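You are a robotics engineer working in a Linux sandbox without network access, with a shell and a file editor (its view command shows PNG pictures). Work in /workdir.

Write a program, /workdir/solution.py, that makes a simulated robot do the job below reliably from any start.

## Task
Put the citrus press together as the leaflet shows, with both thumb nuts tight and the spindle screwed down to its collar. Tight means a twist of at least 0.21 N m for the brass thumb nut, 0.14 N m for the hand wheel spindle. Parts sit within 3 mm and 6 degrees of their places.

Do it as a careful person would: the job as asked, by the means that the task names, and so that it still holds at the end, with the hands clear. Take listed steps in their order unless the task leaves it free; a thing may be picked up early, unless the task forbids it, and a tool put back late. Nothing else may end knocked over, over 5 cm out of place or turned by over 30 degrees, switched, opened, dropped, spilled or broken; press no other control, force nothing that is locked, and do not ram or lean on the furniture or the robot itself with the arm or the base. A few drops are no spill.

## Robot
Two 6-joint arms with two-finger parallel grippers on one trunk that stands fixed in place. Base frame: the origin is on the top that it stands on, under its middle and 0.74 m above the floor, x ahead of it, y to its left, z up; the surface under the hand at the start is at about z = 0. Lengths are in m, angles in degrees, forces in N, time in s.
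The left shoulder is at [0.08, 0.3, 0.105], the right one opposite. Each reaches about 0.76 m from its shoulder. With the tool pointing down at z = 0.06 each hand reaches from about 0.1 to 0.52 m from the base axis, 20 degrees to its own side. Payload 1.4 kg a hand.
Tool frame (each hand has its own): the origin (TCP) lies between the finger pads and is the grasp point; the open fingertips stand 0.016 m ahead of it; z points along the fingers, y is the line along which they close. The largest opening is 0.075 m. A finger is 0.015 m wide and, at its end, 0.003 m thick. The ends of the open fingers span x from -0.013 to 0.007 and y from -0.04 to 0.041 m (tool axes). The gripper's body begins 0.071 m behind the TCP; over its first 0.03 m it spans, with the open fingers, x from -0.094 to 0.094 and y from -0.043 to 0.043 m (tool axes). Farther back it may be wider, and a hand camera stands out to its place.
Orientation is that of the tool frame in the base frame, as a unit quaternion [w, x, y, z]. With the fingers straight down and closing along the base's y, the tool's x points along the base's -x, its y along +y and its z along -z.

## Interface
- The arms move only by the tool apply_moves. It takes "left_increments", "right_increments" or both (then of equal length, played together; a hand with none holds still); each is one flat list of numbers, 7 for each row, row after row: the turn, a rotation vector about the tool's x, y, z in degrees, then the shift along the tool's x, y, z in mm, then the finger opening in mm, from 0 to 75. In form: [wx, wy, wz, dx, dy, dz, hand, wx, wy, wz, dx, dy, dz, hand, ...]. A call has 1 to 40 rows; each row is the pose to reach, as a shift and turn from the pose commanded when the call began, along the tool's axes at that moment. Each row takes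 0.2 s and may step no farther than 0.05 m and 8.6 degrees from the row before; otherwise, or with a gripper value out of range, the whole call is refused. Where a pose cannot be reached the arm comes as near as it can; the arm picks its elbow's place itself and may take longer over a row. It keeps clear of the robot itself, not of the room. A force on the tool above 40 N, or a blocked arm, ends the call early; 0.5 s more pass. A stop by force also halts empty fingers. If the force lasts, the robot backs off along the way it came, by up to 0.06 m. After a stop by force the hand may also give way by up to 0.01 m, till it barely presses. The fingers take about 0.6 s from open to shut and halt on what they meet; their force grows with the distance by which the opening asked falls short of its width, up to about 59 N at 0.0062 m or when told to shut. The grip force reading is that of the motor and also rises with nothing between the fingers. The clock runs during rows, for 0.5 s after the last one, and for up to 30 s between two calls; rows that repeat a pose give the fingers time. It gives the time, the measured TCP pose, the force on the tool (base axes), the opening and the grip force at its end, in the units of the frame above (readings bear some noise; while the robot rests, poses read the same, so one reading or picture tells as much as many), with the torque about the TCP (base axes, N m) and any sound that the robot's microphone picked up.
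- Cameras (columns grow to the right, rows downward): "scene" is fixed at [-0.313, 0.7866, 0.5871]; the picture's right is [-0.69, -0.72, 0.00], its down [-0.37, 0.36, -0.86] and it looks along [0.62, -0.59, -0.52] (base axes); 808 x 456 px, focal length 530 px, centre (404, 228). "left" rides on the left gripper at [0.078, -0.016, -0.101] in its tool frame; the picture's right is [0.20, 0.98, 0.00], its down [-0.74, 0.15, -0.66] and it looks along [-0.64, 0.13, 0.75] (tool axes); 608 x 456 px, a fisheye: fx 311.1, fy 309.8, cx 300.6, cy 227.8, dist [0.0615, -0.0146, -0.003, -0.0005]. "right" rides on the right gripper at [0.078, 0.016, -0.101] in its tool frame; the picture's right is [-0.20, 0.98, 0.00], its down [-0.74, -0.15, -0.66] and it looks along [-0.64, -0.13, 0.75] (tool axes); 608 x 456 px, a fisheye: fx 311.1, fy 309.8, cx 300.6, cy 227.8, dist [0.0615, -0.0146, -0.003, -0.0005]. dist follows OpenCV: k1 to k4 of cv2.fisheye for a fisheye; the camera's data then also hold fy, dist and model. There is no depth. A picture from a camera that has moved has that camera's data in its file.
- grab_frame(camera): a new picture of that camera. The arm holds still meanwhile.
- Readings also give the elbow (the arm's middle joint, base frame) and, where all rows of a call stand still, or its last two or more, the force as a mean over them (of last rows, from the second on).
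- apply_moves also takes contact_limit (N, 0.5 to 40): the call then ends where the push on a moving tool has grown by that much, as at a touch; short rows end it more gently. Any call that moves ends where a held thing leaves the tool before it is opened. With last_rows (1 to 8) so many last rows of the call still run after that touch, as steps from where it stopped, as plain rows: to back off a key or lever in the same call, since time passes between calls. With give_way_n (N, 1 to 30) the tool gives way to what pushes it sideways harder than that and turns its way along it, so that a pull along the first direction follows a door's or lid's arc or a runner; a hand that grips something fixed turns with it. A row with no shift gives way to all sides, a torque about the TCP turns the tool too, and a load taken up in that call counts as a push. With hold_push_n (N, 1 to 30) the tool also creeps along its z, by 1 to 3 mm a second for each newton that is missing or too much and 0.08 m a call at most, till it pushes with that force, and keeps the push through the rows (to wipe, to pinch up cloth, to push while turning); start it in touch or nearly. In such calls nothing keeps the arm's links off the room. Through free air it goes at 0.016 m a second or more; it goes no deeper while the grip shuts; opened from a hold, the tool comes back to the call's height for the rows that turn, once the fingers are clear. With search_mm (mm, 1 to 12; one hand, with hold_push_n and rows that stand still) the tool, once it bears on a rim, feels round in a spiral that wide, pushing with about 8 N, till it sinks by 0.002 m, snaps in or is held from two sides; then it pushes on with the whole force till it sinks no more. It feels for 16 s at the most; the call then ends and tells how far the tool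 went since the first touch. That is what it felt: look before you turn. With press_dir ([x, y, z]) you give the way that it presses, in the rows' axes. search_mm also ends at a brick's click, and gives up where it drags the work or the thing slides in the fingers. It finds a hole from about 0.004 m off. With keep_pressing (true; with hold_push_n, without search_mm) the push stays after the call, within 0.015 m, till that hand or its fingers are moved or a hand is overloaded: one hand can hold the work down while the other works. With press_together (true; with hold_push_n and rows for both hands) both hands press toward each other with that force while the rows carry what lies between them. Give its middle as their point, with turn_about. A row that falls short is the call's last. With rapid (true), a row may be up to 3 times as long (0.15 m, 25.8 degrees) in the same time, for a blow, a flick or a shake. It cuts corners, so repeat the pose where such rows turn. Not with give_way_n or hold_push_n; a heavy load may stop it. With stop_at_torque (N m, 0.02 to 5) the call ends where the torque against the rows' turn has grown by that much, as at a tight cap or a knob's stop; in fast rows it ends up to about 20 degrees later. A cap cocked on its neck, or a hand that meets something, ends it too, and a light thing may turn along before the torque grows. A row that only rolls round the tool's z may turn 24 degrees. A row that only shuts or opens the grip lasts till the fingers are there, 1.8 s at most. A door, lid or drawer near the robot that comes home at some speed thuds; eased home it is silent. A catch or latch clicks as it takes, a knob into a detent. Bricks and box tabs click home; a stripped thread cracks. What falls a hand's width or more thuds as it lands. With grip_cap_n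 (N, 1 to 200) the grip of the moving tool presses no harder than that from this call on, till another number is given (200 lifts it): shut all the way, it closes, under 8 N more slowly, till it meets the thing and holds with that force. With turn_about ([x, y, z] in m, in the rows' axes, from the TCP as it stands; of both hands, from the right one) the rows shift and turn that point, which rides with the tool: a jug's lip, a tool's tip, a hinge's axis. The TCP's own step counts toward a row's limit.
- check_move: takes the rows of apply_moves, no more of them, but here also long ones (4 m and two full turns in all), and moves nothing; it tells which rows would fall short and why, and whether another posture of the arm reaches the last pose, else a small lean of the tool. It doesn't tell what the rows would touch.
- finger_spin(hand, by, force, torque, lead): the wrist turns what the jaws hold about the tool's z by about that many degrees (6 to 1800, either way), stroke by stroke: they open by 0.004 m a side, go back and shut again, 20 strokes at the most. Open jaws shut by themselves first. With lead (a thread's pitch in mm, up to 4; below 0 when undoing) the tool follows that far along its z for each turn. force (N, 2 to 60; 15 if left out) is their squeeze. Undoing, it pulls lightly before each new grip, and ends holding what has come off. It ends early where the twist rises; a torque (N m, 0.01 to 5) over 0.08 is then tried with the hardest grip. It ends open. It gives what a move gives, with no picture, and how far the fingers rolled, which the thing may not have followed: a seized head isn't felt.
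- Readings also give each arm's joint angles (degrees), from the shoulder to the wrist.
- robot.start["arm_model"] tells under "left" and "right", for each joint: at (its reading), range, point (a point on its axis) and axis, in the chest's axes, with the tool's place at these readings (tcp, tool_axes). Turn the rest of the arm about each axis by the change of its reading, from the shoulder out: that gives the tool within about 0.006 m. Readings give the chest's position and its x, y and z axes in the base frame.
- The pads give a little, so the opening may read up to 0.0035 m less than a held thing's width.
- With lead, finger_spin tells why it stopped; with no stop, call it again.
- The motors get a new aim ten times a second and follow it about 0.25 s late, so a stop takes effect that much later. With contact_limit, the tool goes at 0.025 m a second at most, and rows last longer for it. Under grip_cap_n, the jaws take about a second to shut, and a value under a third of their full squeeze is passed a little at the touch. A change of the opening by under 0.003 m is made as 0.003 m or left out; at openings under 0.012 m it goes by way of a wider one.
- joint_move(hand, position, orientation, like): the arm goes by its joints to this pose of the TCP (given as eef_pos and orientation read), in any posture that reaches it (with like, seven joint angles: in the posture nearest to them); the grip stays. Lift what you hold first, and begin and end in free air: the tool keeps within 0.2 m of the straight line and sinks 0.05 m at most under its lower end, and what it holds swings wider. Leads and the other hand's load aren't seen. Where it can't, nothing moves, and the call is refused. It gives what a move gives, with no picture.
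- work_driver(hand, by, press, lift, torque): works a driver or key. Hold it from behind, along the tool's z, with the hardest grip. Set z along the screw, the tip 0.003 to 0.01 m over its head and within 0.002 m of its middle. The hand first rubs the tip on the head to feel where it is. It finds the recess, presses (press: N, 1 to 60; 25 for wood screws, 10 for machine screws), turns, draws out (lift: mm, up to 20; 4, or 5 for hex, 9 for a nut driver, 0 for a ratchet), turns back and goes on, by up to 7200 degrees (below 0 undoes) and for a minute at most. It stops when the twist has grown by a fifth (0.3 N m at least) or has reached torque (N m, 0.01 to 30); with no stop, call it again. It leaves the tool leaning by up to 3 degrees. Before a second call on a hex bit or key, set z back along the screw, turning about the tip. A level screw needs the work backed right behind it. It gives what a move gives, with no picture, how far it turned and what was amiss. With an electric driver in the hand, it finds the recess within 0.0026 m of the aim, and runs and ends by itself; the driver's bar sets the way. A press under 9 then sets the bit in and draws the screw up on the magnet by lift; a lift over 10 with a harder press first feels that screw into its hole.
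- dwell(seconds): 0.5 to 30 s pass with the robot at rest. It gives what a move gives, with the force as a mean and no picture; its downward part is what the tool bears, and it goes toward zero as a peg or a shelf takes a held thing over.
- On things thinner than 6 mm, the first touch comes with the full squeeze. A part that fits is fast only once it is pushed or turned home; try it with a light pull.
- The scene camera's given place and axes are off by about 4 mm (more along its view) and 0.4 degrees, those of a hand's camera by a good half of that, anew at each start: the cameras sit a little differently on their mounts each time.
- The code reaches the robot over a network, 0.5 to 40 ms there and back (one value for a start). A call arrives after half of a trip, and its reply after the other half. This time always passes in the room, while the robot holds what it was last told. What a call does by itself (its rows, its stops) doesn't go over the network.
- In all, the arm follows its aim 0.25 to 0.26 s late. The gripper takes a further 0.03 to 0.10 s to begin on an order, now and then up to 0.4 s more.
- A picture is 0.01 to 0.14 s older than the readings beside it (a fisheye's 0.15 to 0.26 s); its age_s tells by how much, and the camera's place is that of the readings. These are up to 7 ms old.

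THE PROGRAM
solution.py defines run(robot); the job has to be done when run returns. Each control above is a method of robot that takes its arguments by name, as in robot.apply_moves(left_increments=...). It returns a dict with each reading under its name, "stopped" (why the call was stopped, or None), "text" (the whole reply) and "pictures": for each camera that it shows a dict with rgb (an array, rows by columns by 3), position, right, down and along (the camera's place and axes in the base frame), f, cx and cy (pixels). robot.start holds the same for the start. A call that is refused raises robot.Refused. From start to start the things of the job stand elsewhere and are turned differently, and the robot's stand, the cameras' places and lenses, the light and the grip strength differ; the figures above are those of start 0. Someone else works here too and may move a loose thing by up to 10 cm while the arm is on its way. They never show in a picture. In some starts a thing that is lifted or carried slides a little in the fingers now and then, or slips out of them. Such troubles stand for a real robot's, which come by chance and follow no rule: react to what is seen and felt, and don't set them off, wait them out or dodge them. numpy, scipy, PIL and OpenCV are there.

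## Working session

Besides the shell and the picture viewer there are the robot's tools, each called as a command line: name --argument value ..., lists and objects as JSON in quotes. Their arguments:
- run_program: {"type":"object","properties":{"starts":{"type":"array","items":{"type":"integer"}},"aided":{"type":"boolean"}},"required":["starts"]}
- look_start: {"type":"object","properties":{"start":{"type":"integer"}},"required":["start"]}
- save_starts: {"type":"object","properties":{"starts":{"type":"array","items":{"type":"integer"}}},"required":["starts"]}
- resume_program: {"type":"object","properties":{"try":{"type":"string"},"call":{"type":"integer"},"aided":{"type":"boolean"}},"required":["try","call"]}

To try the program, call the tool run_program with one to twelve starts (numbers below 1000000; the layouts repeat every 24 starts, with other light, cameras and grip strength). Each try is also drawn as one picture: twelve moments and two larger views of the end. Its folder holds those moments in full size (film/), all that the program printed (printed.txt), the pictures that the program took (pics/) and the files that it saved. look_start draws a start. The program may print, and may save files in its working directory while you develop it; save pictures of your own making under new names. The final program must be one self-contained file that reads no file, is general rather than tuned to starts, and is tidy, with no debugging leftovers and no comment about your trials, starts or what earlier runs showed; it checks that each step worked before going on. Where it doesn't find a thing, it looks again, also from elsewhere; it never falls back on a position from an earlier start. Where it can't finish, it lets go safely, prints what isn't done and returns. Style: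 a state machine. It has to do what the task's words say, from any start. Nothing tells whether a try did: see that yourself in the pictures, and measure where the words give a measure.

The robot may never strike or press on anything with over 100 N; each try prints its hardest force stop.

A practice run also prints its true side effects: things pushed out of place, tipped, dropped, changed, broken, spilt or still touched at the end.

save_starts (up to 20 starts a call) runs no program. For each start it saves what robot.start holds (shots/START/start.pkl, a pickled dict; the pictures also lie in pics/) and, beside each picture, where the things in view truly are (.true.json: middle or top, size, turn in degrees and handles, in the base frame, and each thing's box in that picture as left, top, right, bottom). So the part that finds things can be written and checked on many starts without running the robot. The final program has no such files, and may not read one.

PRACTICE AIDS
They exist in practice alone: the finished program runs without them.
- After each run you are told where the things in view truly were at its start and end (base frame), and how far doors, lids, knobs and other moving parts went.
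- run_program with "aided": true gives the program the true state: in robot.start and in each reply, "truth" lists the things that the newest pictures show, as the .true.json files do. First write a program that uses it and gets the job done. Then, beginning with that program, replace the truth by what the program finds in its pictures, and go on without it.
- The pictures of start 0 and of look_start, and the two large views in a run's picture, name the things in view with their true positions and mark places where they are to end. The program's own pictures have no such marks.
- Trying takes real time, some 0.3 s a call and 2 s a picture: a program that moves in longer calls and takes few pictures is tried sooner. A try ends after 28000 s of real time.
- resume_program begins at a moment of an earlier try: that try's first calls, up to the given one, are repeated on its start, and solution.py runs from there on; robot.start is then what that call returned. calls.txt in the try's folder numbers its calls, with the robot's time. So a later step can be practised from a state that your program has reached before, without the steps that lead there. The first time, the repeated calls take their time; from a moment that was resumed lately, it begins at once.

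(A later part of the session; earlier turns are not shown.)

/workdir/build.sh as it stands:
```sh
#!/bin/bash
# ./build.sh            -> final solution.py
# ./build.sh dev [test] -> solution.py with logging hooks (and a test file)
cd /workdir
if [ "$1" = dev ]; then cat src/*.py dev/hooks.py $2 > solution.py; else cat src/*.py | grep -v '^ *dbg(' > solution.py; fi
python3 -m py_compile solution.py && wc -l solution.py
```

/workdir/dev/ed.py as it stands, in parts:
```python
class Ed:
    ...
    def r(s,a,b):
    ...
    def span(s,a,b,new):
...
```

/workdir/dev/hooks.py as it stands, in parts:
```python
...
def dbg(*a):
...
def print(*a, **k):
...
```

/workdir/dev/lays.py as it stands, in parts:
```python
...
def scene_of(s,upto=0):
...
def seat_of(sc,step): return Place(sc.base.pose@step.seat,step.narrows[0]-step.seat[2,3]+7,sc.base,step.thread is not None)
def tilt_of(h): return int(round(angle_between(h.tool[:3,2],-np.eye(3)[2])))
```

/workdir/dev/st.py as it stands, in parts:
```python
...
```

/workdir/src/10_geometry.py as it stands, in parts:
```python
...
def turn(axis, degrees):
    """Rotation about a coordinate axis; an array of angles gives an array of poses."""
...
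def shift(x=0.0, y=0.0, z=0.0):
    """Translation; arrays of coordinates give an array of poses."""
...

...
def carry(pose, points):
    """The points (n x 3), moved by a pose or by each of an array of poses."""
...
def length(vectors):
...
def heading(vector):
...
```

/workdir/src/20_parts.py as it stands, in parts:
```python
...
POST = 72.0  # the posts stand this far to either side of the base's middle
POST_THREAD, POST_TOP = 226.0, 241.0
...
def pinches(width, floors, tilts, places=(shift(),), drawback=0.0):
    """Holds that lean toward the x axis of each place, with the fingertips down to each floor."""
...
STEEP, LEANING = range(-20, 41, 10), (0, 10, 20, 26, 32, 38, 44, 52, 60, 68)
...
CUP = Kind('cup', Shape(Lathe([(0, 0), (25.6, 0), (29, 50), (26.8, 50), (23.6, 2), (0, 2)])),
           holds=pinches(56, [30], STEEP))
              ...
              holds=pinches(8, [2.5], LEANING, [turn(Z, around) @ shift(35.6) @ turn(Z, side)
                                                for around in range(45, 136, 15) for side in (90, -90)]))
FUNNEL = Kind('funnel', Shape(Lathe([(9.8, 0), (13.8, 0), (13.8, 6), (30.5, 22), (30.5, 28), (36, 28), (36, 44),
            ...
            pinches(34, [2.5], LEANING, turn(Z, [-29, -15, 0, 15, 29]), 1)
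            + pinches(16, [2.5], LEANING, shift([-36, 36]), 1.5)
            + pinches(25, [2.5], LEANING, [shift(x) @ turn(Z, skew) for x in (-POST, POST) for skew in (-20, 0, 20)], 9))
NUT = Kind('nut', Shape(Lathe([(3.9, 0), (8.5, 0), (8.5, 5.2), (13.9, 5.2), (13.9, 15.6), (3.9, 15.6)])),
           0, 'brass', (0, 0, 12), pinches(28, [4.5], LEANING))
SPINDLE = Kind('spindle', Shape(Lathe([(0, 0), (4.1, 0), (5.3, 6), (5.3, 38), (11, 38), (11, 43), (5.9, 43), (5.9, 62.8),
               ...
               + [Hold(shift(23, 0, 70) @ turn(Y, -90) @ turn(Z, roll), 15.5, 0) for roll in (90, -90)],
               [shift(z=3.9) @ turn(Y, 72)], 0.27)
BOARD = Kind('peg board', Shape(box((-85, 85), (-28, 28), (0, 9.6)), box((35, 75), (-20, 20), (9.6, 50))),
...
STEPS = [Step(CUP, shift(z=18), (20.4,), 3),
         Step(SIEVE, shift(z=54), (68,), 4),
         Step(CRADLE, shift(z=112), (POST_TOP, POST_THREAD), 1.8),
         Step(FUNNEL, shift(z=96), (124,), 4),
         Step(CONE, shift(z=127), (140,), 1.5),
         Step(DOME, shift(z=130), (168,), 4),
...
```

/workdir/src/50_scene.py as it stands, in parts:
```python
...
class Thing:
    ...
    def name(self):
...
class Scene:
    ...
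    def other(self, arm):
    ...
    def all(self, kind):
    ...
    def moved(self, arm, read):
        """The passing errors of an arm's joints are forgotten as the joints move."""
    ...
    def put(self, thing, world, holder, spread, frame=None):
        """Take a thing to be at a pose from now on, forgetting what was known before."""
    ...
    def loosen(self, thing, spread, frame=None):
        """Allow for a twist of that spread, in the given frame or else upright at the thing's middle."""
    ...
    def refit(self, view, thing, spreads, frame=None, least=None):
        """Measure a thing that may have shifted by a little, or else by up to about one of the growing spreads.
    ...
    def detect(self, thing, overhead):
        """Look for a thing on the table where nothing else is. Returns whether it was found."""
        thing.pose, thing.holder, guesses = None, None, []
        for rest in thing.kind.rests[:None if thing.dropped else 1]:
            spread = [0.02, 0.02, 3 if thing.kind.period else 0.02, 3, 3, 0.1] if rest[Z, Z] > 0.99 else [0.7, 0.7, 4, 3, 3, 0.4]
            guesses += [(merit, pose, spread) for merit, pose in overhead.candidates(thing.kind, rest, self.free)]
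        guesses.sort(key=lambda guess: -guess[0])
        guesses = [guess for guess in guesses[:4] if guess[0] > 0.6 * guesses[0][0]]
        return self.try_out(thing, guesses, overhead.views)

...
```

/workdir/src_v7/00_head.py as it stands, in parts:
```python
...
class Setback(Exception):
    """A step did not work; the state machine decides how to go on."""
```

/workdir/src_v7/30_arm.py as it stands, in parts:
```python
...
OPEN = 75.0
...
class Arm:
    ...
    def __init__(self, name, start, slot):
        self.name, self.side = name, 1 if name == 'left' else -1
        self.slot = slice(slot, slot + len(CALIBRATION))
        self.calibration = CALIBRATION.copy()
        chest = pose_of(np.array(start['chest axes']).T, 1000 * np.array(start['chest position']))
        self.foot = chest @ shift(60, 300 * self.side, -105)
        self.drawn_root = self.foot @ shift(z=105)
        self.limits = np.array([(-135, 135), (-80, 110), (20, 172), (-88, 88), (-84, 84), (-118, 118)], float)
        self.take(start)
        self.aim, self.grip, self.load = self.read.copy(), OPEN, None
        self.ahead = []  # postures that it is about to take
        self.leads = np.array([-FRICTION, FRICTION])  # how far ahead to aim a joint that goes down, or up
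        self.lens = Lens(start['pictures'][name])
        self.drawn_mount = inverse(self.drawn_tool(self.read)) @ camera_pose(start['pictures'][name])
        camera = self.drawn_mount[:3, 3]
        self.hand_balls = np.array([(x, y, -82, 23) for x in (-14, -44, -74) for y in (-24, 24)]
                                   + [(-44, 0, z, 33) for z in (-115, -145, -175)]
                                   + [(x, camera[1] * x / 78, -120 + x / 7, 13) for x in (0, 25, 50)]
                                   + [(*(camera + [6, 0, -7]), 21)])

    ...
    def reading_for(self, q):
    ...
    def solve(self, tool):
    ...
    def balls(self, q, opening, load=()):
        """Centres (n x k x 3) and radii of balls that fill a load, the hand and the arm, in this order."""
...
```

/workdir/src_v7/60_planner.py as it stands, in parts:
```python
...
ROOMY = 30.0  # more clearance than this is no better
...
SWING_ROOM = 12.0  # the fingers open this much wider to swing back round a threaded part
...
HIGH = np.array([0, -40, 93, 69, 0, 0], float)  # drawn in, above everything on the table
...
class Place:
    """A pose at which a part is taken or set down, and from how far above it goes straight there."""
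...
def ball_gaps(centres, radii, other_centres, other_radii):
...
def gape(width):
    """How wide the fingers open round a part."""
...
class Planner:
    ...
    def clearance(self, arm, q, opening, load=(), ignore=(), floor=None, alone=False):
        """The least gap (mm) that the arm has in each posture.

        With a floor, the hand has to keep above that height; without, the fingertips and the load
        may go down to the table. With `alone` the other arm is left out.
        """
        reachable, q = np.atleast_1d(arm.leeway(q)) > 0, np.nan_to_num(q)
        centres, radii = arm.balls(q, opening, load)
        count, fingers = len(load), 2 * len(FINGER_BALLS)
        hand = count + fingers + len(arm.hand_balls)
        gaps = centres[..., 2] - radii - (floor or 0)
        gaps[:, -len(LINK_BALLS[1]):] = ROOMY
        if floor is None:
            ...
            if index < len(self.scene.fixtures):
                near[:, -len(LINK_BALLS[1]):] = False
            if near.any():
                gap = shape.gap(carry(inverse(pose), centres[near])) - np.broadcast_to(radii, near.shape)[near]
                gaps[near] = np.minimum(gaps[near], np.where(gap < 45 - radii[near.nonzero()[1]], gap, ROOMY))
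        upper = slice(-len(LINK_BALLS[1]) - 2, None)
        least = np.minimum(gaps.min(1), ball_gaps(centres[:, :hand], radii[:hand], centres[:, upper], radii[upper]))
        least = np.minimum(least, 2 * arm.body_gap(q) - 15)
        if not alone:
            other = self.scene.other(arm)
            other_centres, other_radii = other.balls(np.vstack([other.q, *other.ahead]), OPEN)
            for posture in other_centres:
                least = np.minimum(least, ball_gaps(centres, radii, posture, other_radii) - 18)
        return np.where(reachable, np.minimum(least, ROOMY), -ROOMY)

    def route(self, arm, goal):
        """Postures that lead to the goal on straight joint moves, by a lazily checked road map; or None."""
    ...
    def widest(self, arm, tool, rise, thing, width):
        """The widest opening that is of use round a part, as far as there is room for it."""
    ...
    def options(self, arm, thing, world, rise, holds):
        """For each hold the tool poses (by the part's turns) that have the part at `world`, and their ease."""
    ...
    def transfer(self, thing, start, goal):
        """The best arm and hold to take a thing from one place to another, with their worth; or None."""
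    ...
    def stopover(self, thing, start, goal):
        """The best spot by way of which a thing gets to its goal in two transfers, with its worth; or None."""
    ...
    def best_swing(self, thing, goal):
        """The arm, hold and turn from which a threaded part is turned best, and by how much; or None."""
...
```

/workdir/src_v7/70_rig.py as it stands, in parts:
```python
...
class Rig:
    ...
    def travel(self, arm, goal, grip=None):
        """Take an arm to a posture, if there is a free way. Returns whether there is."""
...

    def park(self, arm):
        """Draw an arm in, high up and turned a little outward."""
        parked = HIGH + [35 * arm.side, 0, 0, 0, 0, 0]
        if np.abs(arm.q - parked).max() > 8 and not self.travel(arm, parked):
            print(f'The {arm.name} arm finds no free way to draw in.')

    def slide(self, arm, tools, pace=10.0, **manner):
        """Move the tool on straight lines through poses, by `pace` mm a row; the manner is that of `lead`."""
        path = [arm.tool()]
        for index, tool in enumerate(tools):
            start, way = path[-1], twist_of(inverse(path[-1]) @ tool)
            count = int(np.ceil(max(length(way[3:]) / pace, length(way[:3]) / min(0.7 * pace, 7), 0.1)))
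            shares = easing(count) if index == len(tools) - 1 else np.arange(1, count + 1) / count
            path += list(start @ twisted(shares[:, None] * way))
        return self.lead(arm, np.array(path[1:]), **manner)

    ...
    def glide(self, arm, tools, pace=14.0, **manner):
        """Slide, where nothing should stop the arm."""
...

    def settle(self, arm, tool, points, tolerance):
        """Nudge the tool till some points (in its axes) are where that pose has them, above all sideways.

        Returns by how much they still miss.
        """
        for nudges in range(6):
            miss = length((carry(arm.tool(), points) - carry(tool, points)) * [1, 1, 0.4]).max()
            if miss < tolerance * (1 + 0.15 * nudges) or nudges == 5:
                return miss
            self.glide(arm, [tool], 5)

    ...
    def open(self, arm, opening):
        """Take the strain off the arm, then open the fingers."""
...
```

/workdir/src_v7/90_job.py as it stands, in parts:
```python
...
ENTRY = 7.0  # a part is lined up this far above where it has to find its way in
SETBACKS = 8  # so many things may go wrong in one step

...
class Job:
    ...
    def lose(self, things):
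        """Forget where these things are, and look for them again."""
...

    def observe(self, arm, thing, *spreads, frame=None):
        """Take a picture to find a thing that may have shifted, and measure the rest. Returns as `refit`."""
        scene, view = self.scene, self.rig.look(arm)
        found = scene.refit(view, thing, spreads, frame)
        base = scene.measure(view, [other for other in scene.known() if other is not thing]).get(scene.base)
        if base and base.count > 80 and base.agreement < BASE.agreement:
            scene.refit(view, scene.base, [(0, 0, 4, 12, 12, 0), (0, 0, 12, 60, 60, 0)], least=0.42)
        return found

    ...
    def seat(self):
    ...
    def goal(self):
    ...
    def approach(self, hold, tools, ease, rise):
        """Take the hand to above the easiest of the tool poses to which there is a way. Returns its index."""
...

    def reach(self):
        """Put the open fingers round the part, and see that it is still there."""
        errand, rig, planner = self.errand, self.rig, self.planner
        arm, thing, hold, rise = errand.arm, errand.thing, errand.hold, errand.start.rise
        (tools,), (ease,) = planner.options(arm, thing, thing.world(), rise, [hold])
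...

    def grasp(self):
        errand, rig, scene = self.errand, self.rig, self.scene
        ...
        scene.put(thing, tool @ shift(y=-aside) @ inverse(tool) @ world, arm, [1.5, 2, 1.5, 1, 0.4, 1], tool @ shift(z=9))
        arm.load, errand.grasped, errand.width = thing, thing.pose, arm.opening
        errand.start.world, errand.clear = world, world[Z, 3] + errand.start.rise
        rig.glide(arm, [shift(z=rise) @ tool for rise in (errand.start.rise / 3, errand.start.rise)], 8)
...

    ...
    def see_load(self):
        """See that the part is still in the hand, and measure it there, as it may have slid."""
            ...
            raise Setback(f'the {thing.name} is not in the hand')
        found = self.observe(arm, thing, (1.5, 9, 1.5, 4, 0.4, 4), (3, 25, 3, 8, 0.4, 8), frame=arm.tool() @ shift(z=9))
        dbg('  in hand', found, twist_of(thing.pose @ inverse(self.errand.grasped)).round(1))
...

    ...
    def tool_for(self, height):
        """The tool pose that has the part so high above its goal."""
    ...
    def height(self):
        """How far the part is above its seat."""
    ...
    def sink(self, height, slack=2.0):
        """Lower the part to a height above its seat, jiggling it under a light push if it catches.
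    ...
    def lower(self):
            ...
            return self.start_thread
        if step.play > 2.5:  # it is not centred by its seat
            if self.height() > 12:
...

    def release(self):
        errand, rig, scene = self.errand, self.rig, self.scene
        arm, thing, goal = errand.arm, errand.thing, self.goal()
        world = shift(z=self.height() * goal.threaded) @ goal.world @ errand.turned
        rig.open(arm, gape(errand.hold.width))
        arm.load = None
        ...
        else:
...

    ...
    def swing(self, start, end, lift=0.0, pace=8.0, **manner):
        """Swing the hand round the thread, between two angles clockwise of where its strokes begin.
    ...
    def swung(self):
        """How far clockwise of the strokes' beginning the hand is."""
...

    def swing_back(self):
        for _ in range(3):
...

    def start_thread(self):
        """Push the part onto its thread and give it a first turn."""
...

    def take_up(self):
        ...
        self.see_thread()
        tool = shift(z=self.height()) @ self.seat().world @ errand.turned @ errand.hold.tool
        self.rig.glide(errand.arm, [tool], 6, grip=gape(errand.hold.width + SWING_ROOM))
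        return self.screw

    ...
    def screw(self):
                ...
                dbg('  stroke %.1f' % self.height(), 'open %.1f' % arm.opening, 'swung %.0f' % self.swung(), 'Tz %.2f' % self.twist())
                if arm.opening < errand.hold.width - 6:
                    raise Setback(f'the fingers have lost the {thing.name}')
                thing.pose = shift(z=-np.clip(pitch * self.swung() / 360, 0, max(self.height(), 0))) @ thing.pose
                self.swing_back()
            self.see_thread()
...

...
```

```bash
cd /workdir && cat /tmp/o0.txt; cat > /tmp/e2.py <<'E'
import sys;sys.path.insert(0,'dev')
from ed import Ed
with Ed('src/20_parts.py') as e:
    e.r('''            + pinches(16, [2.5], LEANING, shift([-36, 36]), 1.5)
            + pinches(25, [2.5], LEANING, [shift(x) @ turn(Z, skew) for x in (-POST, POST) for skew in (-20, 0, 20)], 9))''',
'''            + pinches(34, [4.5], LEANING, turn(Z, [-38, 38]), 2) + pinches(34, [6], LEANING, turn(Z, [-44, 44]), 3.5)
            + pinches(16, [2.5], LEANING, shift([-36, 36]), 1.5))''')
    e.r("pinches(28, [4.5], LEANING))","pinches(28, [3.5], LEANING))")
    e.r("[shift(z=3.9) @ turn(Y, 72)], 0.27)","[shift(z=3.9) @ turn(Y, 72), shift(z=13.5) @ turn(Y, 81)], 0.26)")
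    e.r("for around in range(45, 136, 15) for side in (90, -90)]))","for around in range(45, 136, 15) for side in (90, -90)]),\n              agreement=0.28)")
with Ed('src/30_arm.py') as e:
    e.r("        self.ahead = []  # postures that it is about to take\n","        self.ahead = []  # postures that it is about to take\n        self.aside = np.array([110 * self.side, 0, 55, 80, 0, 0], float)  # upright and turned outward\n")
with Ed('src/50_scene.py') as e:
    e.r("for rest in thing.kind.rests[:None if thing.dropped else 1]:","for rest in thing.kind.rests:")
with Ed('src/60_planner.py') as e:
    e.r("With `alone` the other arm is left out.","With `alone` the other arm is taken to have gone aside.")
    e.span("        if not alone:\n            other = self.scene.other(arm)","        return np.where(reachable, np.minimum(least, ROOMY)",'''        other = self.scene.other(arm)
        other_centres, other_radii = other.balls(other.aside if alone else np.vstack([other.q, *other.ahead]), OPEN)
        for posture in other_centres:
            near = ball_gaps(posture[:, None], np.zeros(1), centres[None, ::8].reshape(1, -1, 3), np.zeros(1)) < 200
            if near.any():
                least = np.minimum(least, ball_gaps(centres, radii, posture[near], other_radii[near]) - 18)
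''')
with Ed('src/70_rig.py') as e:
    e.span("    def park(self, arm):","    def slide(",'''    def park(self, arm):
        """Take an arm out of the other's way: aside or, where that is not known to be free, drawn in."""
        for parked in (arm.aside, HIGH + [35 * arm.side, 0, 0, 0, 0, 0]):
            if np.abs(arm.q - parked).max() < 8:
                return
            if self.planner.clearance(arm, parked, OPEN, floor=self.planner.floor)[0] > 5 and self.travel(arm, parked):
                return
        print(f'The {arm.name} arm finds no free way to draw in.')

''')
    e.r('''    def settle(self, arm, tool, points, tolerance):
        """Nudge the tool till some points (in its axes) are where that pose has them, above all sideways.

        Returns by how much they still miss.
        """
        for nudges in range(6):
            miss = length((carry(arm.tool(), points) - carry(tool, points)) * [1, 1, 0.4]).max()''','''    def settle(self, arm, tool, points, tolerance, upright=0.4):
        """Nudge the tool till some points (in its axes) are where that pose has them; height counts by `upright`.

        Returns by how much they still miss.
        """
        for nudges in range(6):
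            miss = length((carry(arm.tool(), points) - carry(tool, points)) * [1, 1, upright]).max()''')
with Ed('src/90_job.py') as e:
    e.span("    def reach(self):","    def grasp(self):",'''    def still_there(self):
        """Measure the part that is to be taken, as it may have been moved. Returns False if it is gone."""
        thing, world = self.errand.thing, self.errand.thing.world()
        leaning = world[Z, Z] < 0.99
        frame = shift(*carry(world, [thing.kind.patch])[0]) @ turn(Z, heading(world[:3, Z]))
        spread = (0, 4 * leaning, 6 * (leaning or thing.kind.period > 0), 8, 8, 0)
        return self.observe(self.errand.arm, thing, spread, frame=frame) is not False

    def reach(self):
        """Put the open fingers round the part, and see that it is still there."""
        errand, rig, planner = self.errand, self.rig, self.planner
        arm, thing, hold, rise = errand.arm, errand.thing, errand.hold, errand.start.rise
        (tools,), (ease,) = planner.options(arm, thing, thing.world(), rise, [hold])
        self.approach(hold, tools, ease, rise)
        for _ in range(3):
            if not self.still_there():
                return self.lose([thing])
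            tool = thing.world() @ errand.turned @ hold.tool
            if planner.clearance(arm, arm.solve(tool), gape(hold.width), ignore=[thing])[0] < -1.5:
                raise Setback(f'there is no room for the hand at the {thing.name}')
            rig.settle(arm, shift(z=rise) @ tool, [(0, 0, 0)], 2.5)
            opening = planner.widest(arm, tool, rise, thing, hold.width)
            rig.glide(arm, [tool], 8, grip=opening if abs(opening - arm.grip) > 3 else None)
            if self.still_there():
                target = thing.world() @ errand.turned @ hold.tool
                if length((target - tool)[:3, 3]) < 3.5 and rig.settle(arm, target, [(0, 0, 10)], 1.4, 0.7) < 3.5:
                    return self.grasp
            rig.glide(arm, [shift(z=rise) @ tool], 10)
        raise Setback(f'the fingers do not get round the {thing.name}')

''')
    e.r("        arm.load, errand.grasped, errand.width = thing, thing.pose, arm.opening\n","        scene.loosen(thing, [0, 0, 3 * bool(thing.kind.period), 0, 0, 0])\n        arm.load, errand.grasped, errand.width = thing, thing.pose, arm.opening\n")
    e.r("def observe(self, arm, thing, *spreads, frame=None):","def observe(self, arm, thing, *spreads, frame=None, least=None):")
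    e.r("found = scene.refit(view, thing, spreads, frame)","found = scene.refit(view, thing, spreads, frame, least)")
    e.r("found = self.observe(arm, thing, (1.5, 9, 1.5, 4, 0.4, 4), (3, 25, 3, 8, 0.4, 8), frame=arm.tool() @ shift(z=9))",
        "found = self.observe(arm, thing, SLIDE, (3, 25, 3, 8, 0.4, 8), frame=arm.tool() @ shift(z=9), least=0.24)")
    e.r("SETBACKS = 8","SLIDE = (1.5, 9, 1.5, 4, 0.4, 4)  # the twist by which a part may slide between the pads\nSETBACKS = 8")
    e.span("        if step.play > 2.5:  # it is not centred by its seat","    def release(self):",'''        if not step.loose:
            self.sink(0, min(entered[-1], 10))
            return self.release
        self.sink(4)
        self.see_load()
        self.rig.settle(errand.arm, self.tool_for(2), carry(errand.thing.pose, [(0, 0, 0)]), 0.6)
        dbg('  hover', (errand.thing.world() - self.goal().world)[:3, 3])
        if self.height() > 3.5:
            self.sink(0, 4)
        return self.release

''')
    e.r("        world = shift(z=self.height() * goal.threaded) @ goal.world @ errand.turned\n",
        "        off = (thing.world() - goal.world)[:3, 3] * [*[self.steps[0].loose and not errand.spot] * 2, goal.threaded]\n        world = shift(*off) @ goal.world @ errand.turned\n")
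    e.span("    def swing_back(self):","    def start_thread(self):",'''    def stroke_start(self):
        errand = self.errand
        return shift(z=max(self.height(), 0)) @ self.seat().world @ errand.turned @ errand.hold.tool

    def swing_back(self):
        """Take the open fingers back round the part to where a stroke begins."""
        errand = self.errand
        for _ in range(3):
            if self.swung() > 6:
                self.swing(self.swung(), 0, lift=2, grip=gape(errand.hold.width + SWING_ROOM))
        self.rig.settle(errand.arm, self.stroke_start(), [(0, 0, 9)], 2, 1.2)

''')
    e.r('''        tool = shift(z=self.height()) @ self.seat().world @ errand.turned @ errand.hold.tool
        self.rig.glide(errand.arm, [tool], 6, grip=gape(errand.hold.width + SWING_ROOM))
''','''        self.rig.glide(errand.arm, [self.stroke_start()], 6, grip=gape(errand.hold.width + SWING_ROOM))
        self.swing_back()
''')
    e.r('''                if arm.opening < errand.hold.width - 6:
                    raise Setback(f'the fingers have lost the {thing.name}')
                thing.pose = shift(z=-np.clip(pitch * self.swung() / 360, 0, max(self.height(), 0))) @ thing.pose
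''','''                if arm.opening > errand.hold.width - 6:
                    thing.pose = shift(z=-np.clip(pitch * self.swung() / 360, 0, max(self.height(), 0))) @ thing.pose
                elif stalls or stroke == 0 and missed:
                    raise Setback(f'the fingers have lost the {thing.name}')
''')
E
sed -n '/def sits/,/def check/p' src/90_job.py >/dev/null
```

```text
('017_start12', 92, 'reach', 'cradle') 0.46 [(0.0, 27.3)]
('017_start12', 101, 'line_up', 'cradle') 0.51 [(0.0, 10.1)]
('017_start15', 101, 'line_up', 'cradle') 0.37 [(0.0, 14.4)]
('017_start15', 252, 'reach', 'yoke') 0.48 [(0.0, 21.7), (0.39, 59.4)]
('017_start18', 155, 'reach', 'cradle') 0.41 [(0.0, 16.2)]
('017_start18', 376, 'line_up', 'yoke') 0.53 [(0.0, 23.1)]
('017_start19', 108, 'line_up', 'cradle') 0.49 [(0.0, 11.7)]
('017_start19', 259, 'reach', 'yoke') 0.48 [(0.0, 10.4)]
('017_start21', 142, 'reach', 'cradle') 0.44 [(0.0, 31.2)]
bad 10 of 288 cpu 67
```

```bash
cd /workdir && python3 - <<'E'
s=open('/tmp/e2.py').read()
a=s.index("        other = self.scene.other(arm)\n        other_centres, other_radii = other.balls(other.aside");b=s.index("''')",a)
s=s[:a]+'''        other, bulk = self.scene.other(arm), upper if alone else slice(None)
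        other_centres, other_radii = other.balls(other.aside if alone else np.vstack([other.q, *other.ahead]), OPEN)
        for posture in other_centres:
            least = np.minimum(least, ball_gaps(centres, radii, posture[bulk], other_radii[bulk]) - 18)
'''+s[b:]
s=s.replace('''"        off = (thing.world() - goal.world)[:3, 3] * [*[self.steps[0].loose and not errand.spot] * 2, goal.threaded]\\n        world = shift(*off) @ goal.world @ errand.turned\\n"''',
 '''"        free = (1, 1, 0) if self.steps[0].loose else (0, 0, goal.threaded)\\n        world = shift(*(thing.world() - goal.world)[:3, 3] * free) @ goal.world @ errand.turned\\n"''')
s=s.replace('''                elif stalls or stroke == 0 and missed:
                    raise Setback(f'the fingers have lost the {thing.name}')
''','''                elif (misses := misses + 1) > 2:
                    raise Setback(f'the fingers do not hold the {thing.name}')
''')
s+='''
    e.r("pushes, stalls = 0 if errand.attempts else 2, 0","pushes, stalls, misses = 0 if errand.attempts else 2, 0, 0")
    e.r("aside < (2.7 if step.kind is CUP else 5.5)","aside < (2.3 + 0.4 * self.setbacks if step.loose else 5.5)")
    e.r("""        if lift > 0 and self.failed != 'retreat':""","""        if self.failed == 'lower':  # it was not where it was thought to be
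            self.scene.loosen(errand.thing, SLIDE, arm.tool() @ shift(z=9))
            errand.thing.agreement = 1.0
        if lift > 0 and self.failed != 'retreat':""")
with Ed('src/20_parts.py') as e:
    e.r("""    thread: Thread = None
""",\'\'\'    thread: Thread = None

    @property
    def loose(self):
        """Whether it has room to sit off its place, as neither a post nor a thread guides it."""
        return self.narrows[0] < POST_THREAD
\'\'\')
'''
open('/tmp/e2.py','w').write(s)
E
python3 /tmp/e2.py && ./build.sh dev && cat dev/feas.py && python3 --version
```

```text
2488 solution.py
exec(open('/workdir/dev/off.py').read())
from lay import things
for s in map(int,sys.argv[1:]):
    st=start_of(s);sc=Scene(st);T=things(s);seed(sc,T);pl=Planner(sc);pl.floor=CRUISE;lf=sc.things[1]
    a=np.radians(-45 if lf.pose is None or abs(heading(lf.pose[:3,1]))>25 else 0);sc.walls=np.array([[np.cos(a),np.sin(a),0,690 if a==0 else 545]])
    if sc.base.pose is None: print(s,'no base');continue
    out=[];t0=time.time()
    sp=sc.all(SPINDLE)[0]
    if sp.pose is not None: sp.pose=None
    for step in STEPS:
        c=[t for t in sc.all(step.kind) if not t.fitted];th=c[0];goal=Place(sc.base.pose@step.seat,step.narrows[0]-step.seat[2,3]+7,sc.base,step.thread is not None)
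        if th.pose is None: out.append(th.name[:4]+'?')
        else:
            r=pl.transfer(th,Place(th.world()),goal)
            if r: out.append('%s:%s%d/%.0f'%(th.name[:4],r[1].name[0],angle_between(r[2].tool[:3,2],-np.eye(3)[2]).round(),r[0]))
            else:
                t=time.time();sp=pl.stopover(th,Place(th.world()),goal);out.append(th.name[:4].upper()+(':relay%.0fs/%.0f/z%.0f'%(time.time()-t,sp[0],sp[1].world[2,3]) if sp is not None else ':FAIL'))
        if step.thread:
            b=pl.best_swing(th,goal);out.append('(%s%d %d)'%(b[0].name[0],angle_between(b[1].tool[:3,2],-np.eye(3)[2]).round(),b[3].max()) if b else '(NOSWING)')
        sc.put(th,goal.world,sc.base,[0]*6);th.fitted=True
    print(s,round(time.time()-t0)," ".join(out[-7:]),flush=True)
Python 3.13.15
```

```bash
cd /workdir && cat > dev/feas.py <<'E'
exec(open('/workdir/dev/lays.py').read())
for s in map(int,sys.argv[1:]):
    sc,pl=scene_of(s);out=[];t0=time.time()
    for a in sc.arms: a.read=a.aim=a.reading_for(a.aside)
    out.append('aside %s'%[int(pl.clearance(a,a.aside,OPEN,floor=100)[0]) for a in sc.arms])
    for step in STEPS:
        c=[t for t in sc.all(step.kind) if not t.fitted];goal=seat_of(sc,step)
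        rs=[(pl.transfer(th,Place(th.world()),goal),th) for th in c];r,th=max(rs,key=lambda x:x[0][0] if x[0] else 0)
        if r and r[0]>22: out.append('%s:%s%d/%.0f'%(th.name[:3],r[1].name[0],tilt_of(r[2]),r[0]))
        else:
            sp=pl.stopover(th,Place(th.world()),goal);out.append(th.name[:4].upper()+('[%.0f]'%r[0] if r else '')+(':relay/%.0f/z%.0f'%(sp[0],sp[1].world[2,3]) if sp is not None else ':NORELAY'))
        if step.thread:
            b=pl.best_swing(th,goal);out.append('(%s%d %d)'%(b[0].name[0],tilt_of(b[1]),b[3].max()) if b else '(NOSWING)')
        sc.put(th,goal.world,sc.base,[0]*6);th.fitted=True
    print(s,round(time.time()-t0)," ".join(o for i,o in enumerate(out) if i in(0,9) or i>9 or not o[0].islower()),flush=True)
E
(python3 dev/feas.py $(seq 0 11) > /tmp/o0.txt 2>&1 &) ; timeout 570 python3 dev/feas.py $(seq 12 23) > /tmp/o1.txt 2>&1; sleep 20; cat /tmp/o0.txt /tmp/o1.txt
```

```text
0 4 aside [30, 30] CRAD:relay/39/z0 yok:l38/38 nut:r44/36 (r60 120) nut:l44/36 (l52 112) SPIN[15]:relay/26/z4 (r76 120)
1 3 aside [30, 30] DOME:relay/35/z0 yok:l38/38 nut:l44/31 (l44 75) nut:l44/32 (l52 112) spi:l76/35 (l76 120)
2 2 aside [30, 30] yok:l38/37 nut:l44/36 (r52 112) nut:l44/35 (l44 97) spi:l84/33 (l68 112)
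3 2 aside [30, 30] yok:l38/38 nut:r44/36 (l60 120) nut:r38/36 (r52 112) spi:r76/30 (l84 127)
4 4 aside [30, 22] yok:l44/25 nut:l44/36 (l52 112) NUT:relay/33/z0 (l44 82) SPIN:relay/27/z4 (l60 112)
5 18 aside [30, 20] CRAD:relay/27/z0 YOKE:relay/35/z0 NUT:relay/28/z50 (r68 90) nut:l44/35 (l68 127) spi:r76/35 (l84 127)
6 1 aside [30, 30] yok:l44/33 nut:l44/35 (l52 105) nut:l44/35 (l52 105) spi:r84/35 (r84 112)
7 2 aside [30, 30] yok:l32/36 nut:l44/35 (r60 120) nut:l44/35 (l52 105) SPIN:relay/28/z4 (r76 127)
8 2 aside [30, 30] DOME:relay/35/z0 yok:l38/37 nut:l44/36 (l44 105) nut:l44/36 (l68 120) spi:r84/24 (l68 112)
9 4 aside [30, 19] yok:l44/35 nut:l38/36 (r60 120) NUT:relay/35/z0 (l60 112) SPIN[8]:relay/28/z4 (r84 127)
10 1 aside [30, 30] yok:r32/37 nut:r44/36 (l68 127) nut:r44/35 (r52 105) spi:r68/35 (l84 127)
12 2 aside [30, 30] yok:l32/37 nut:l44/35 (l44 97) nut:l38/34 (l52 97) spi:l84/33 (l76 112)
13 2 aside [30, 30] yok:l38/38 nut:l38/36 (r60 120) nut:l44/34 (l52 97) spi:r84/35 (r84 127)
14 5 aside [30, 30] yok:l38/34 nut:l44/36 (l44 105) nut:l44/35 (l52 105) SPIN:relay/27/z4 (l68 97)
15 2 aside [30, 30] yok:l44/36 nut:l44/35 (l68 127) nut:l44/35 (r68 120) spi:r76/23 (l68 120)
16 2 aside [30, 30] yok:l38/37 nut:l44/31 (l44 75) nut:r44/36 (l60 120) spi:r84/35 (l76 120)
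17 4 aside [30, 19] YOKE:relay/31/z0 nut:l44/35 (l68 127) nut:l44/28 (l68 82) SPIN[22]:relay/28/z4 (l76 127)
18 3 aside [30, 30] yok:l38/38 nut:r44/31 (r68 120) nut:l38/34 (l38 90) SPIN[21]:relay/35/z4 (r76 120)
19 2 aside [30, 30] yok:r44/36 nut:r44/36 (l68 120) nut:r44/28 (l68 90) spi:r60/35 (l76 120)
20 2 aside [30, 30] yok:l44/34 nut:l44/35 (l52 105) nut:l44/35 (l60 105) spi:l76/33 (l60 90)
21 2 aside [30, 30] yok:l38/38 nut:l44/35 (l52 105) nut:r38/36 (r68 127) spi:l44/33 (r76 120)
22 4 aside [30, 30] yok:l38/38 nut:r44/28 (r68 120) NUT:relay/36/z0 (l38 97) spi:r76/35 (r84 127)
23 2 aside [30, 30] yok:l38/38 nut:l44/36 (l44 105) nut:l38/31 (r68 112) spi:l60/35 (r84 120)
```

```bash
cd /workdir && cat /tmp/o0.txt | tail -1; timeout 500 python3 dev/fake2.py 2 2>&1 | tail -8
```

```text
10 1 aside [30, 30] yok:r32/37 nut:r44/36 (l68 127) nut:r44/35 (r52 105) spi:r68/35 (l84 127)
The press is put together.
time 1301 cpu 13 left []
```

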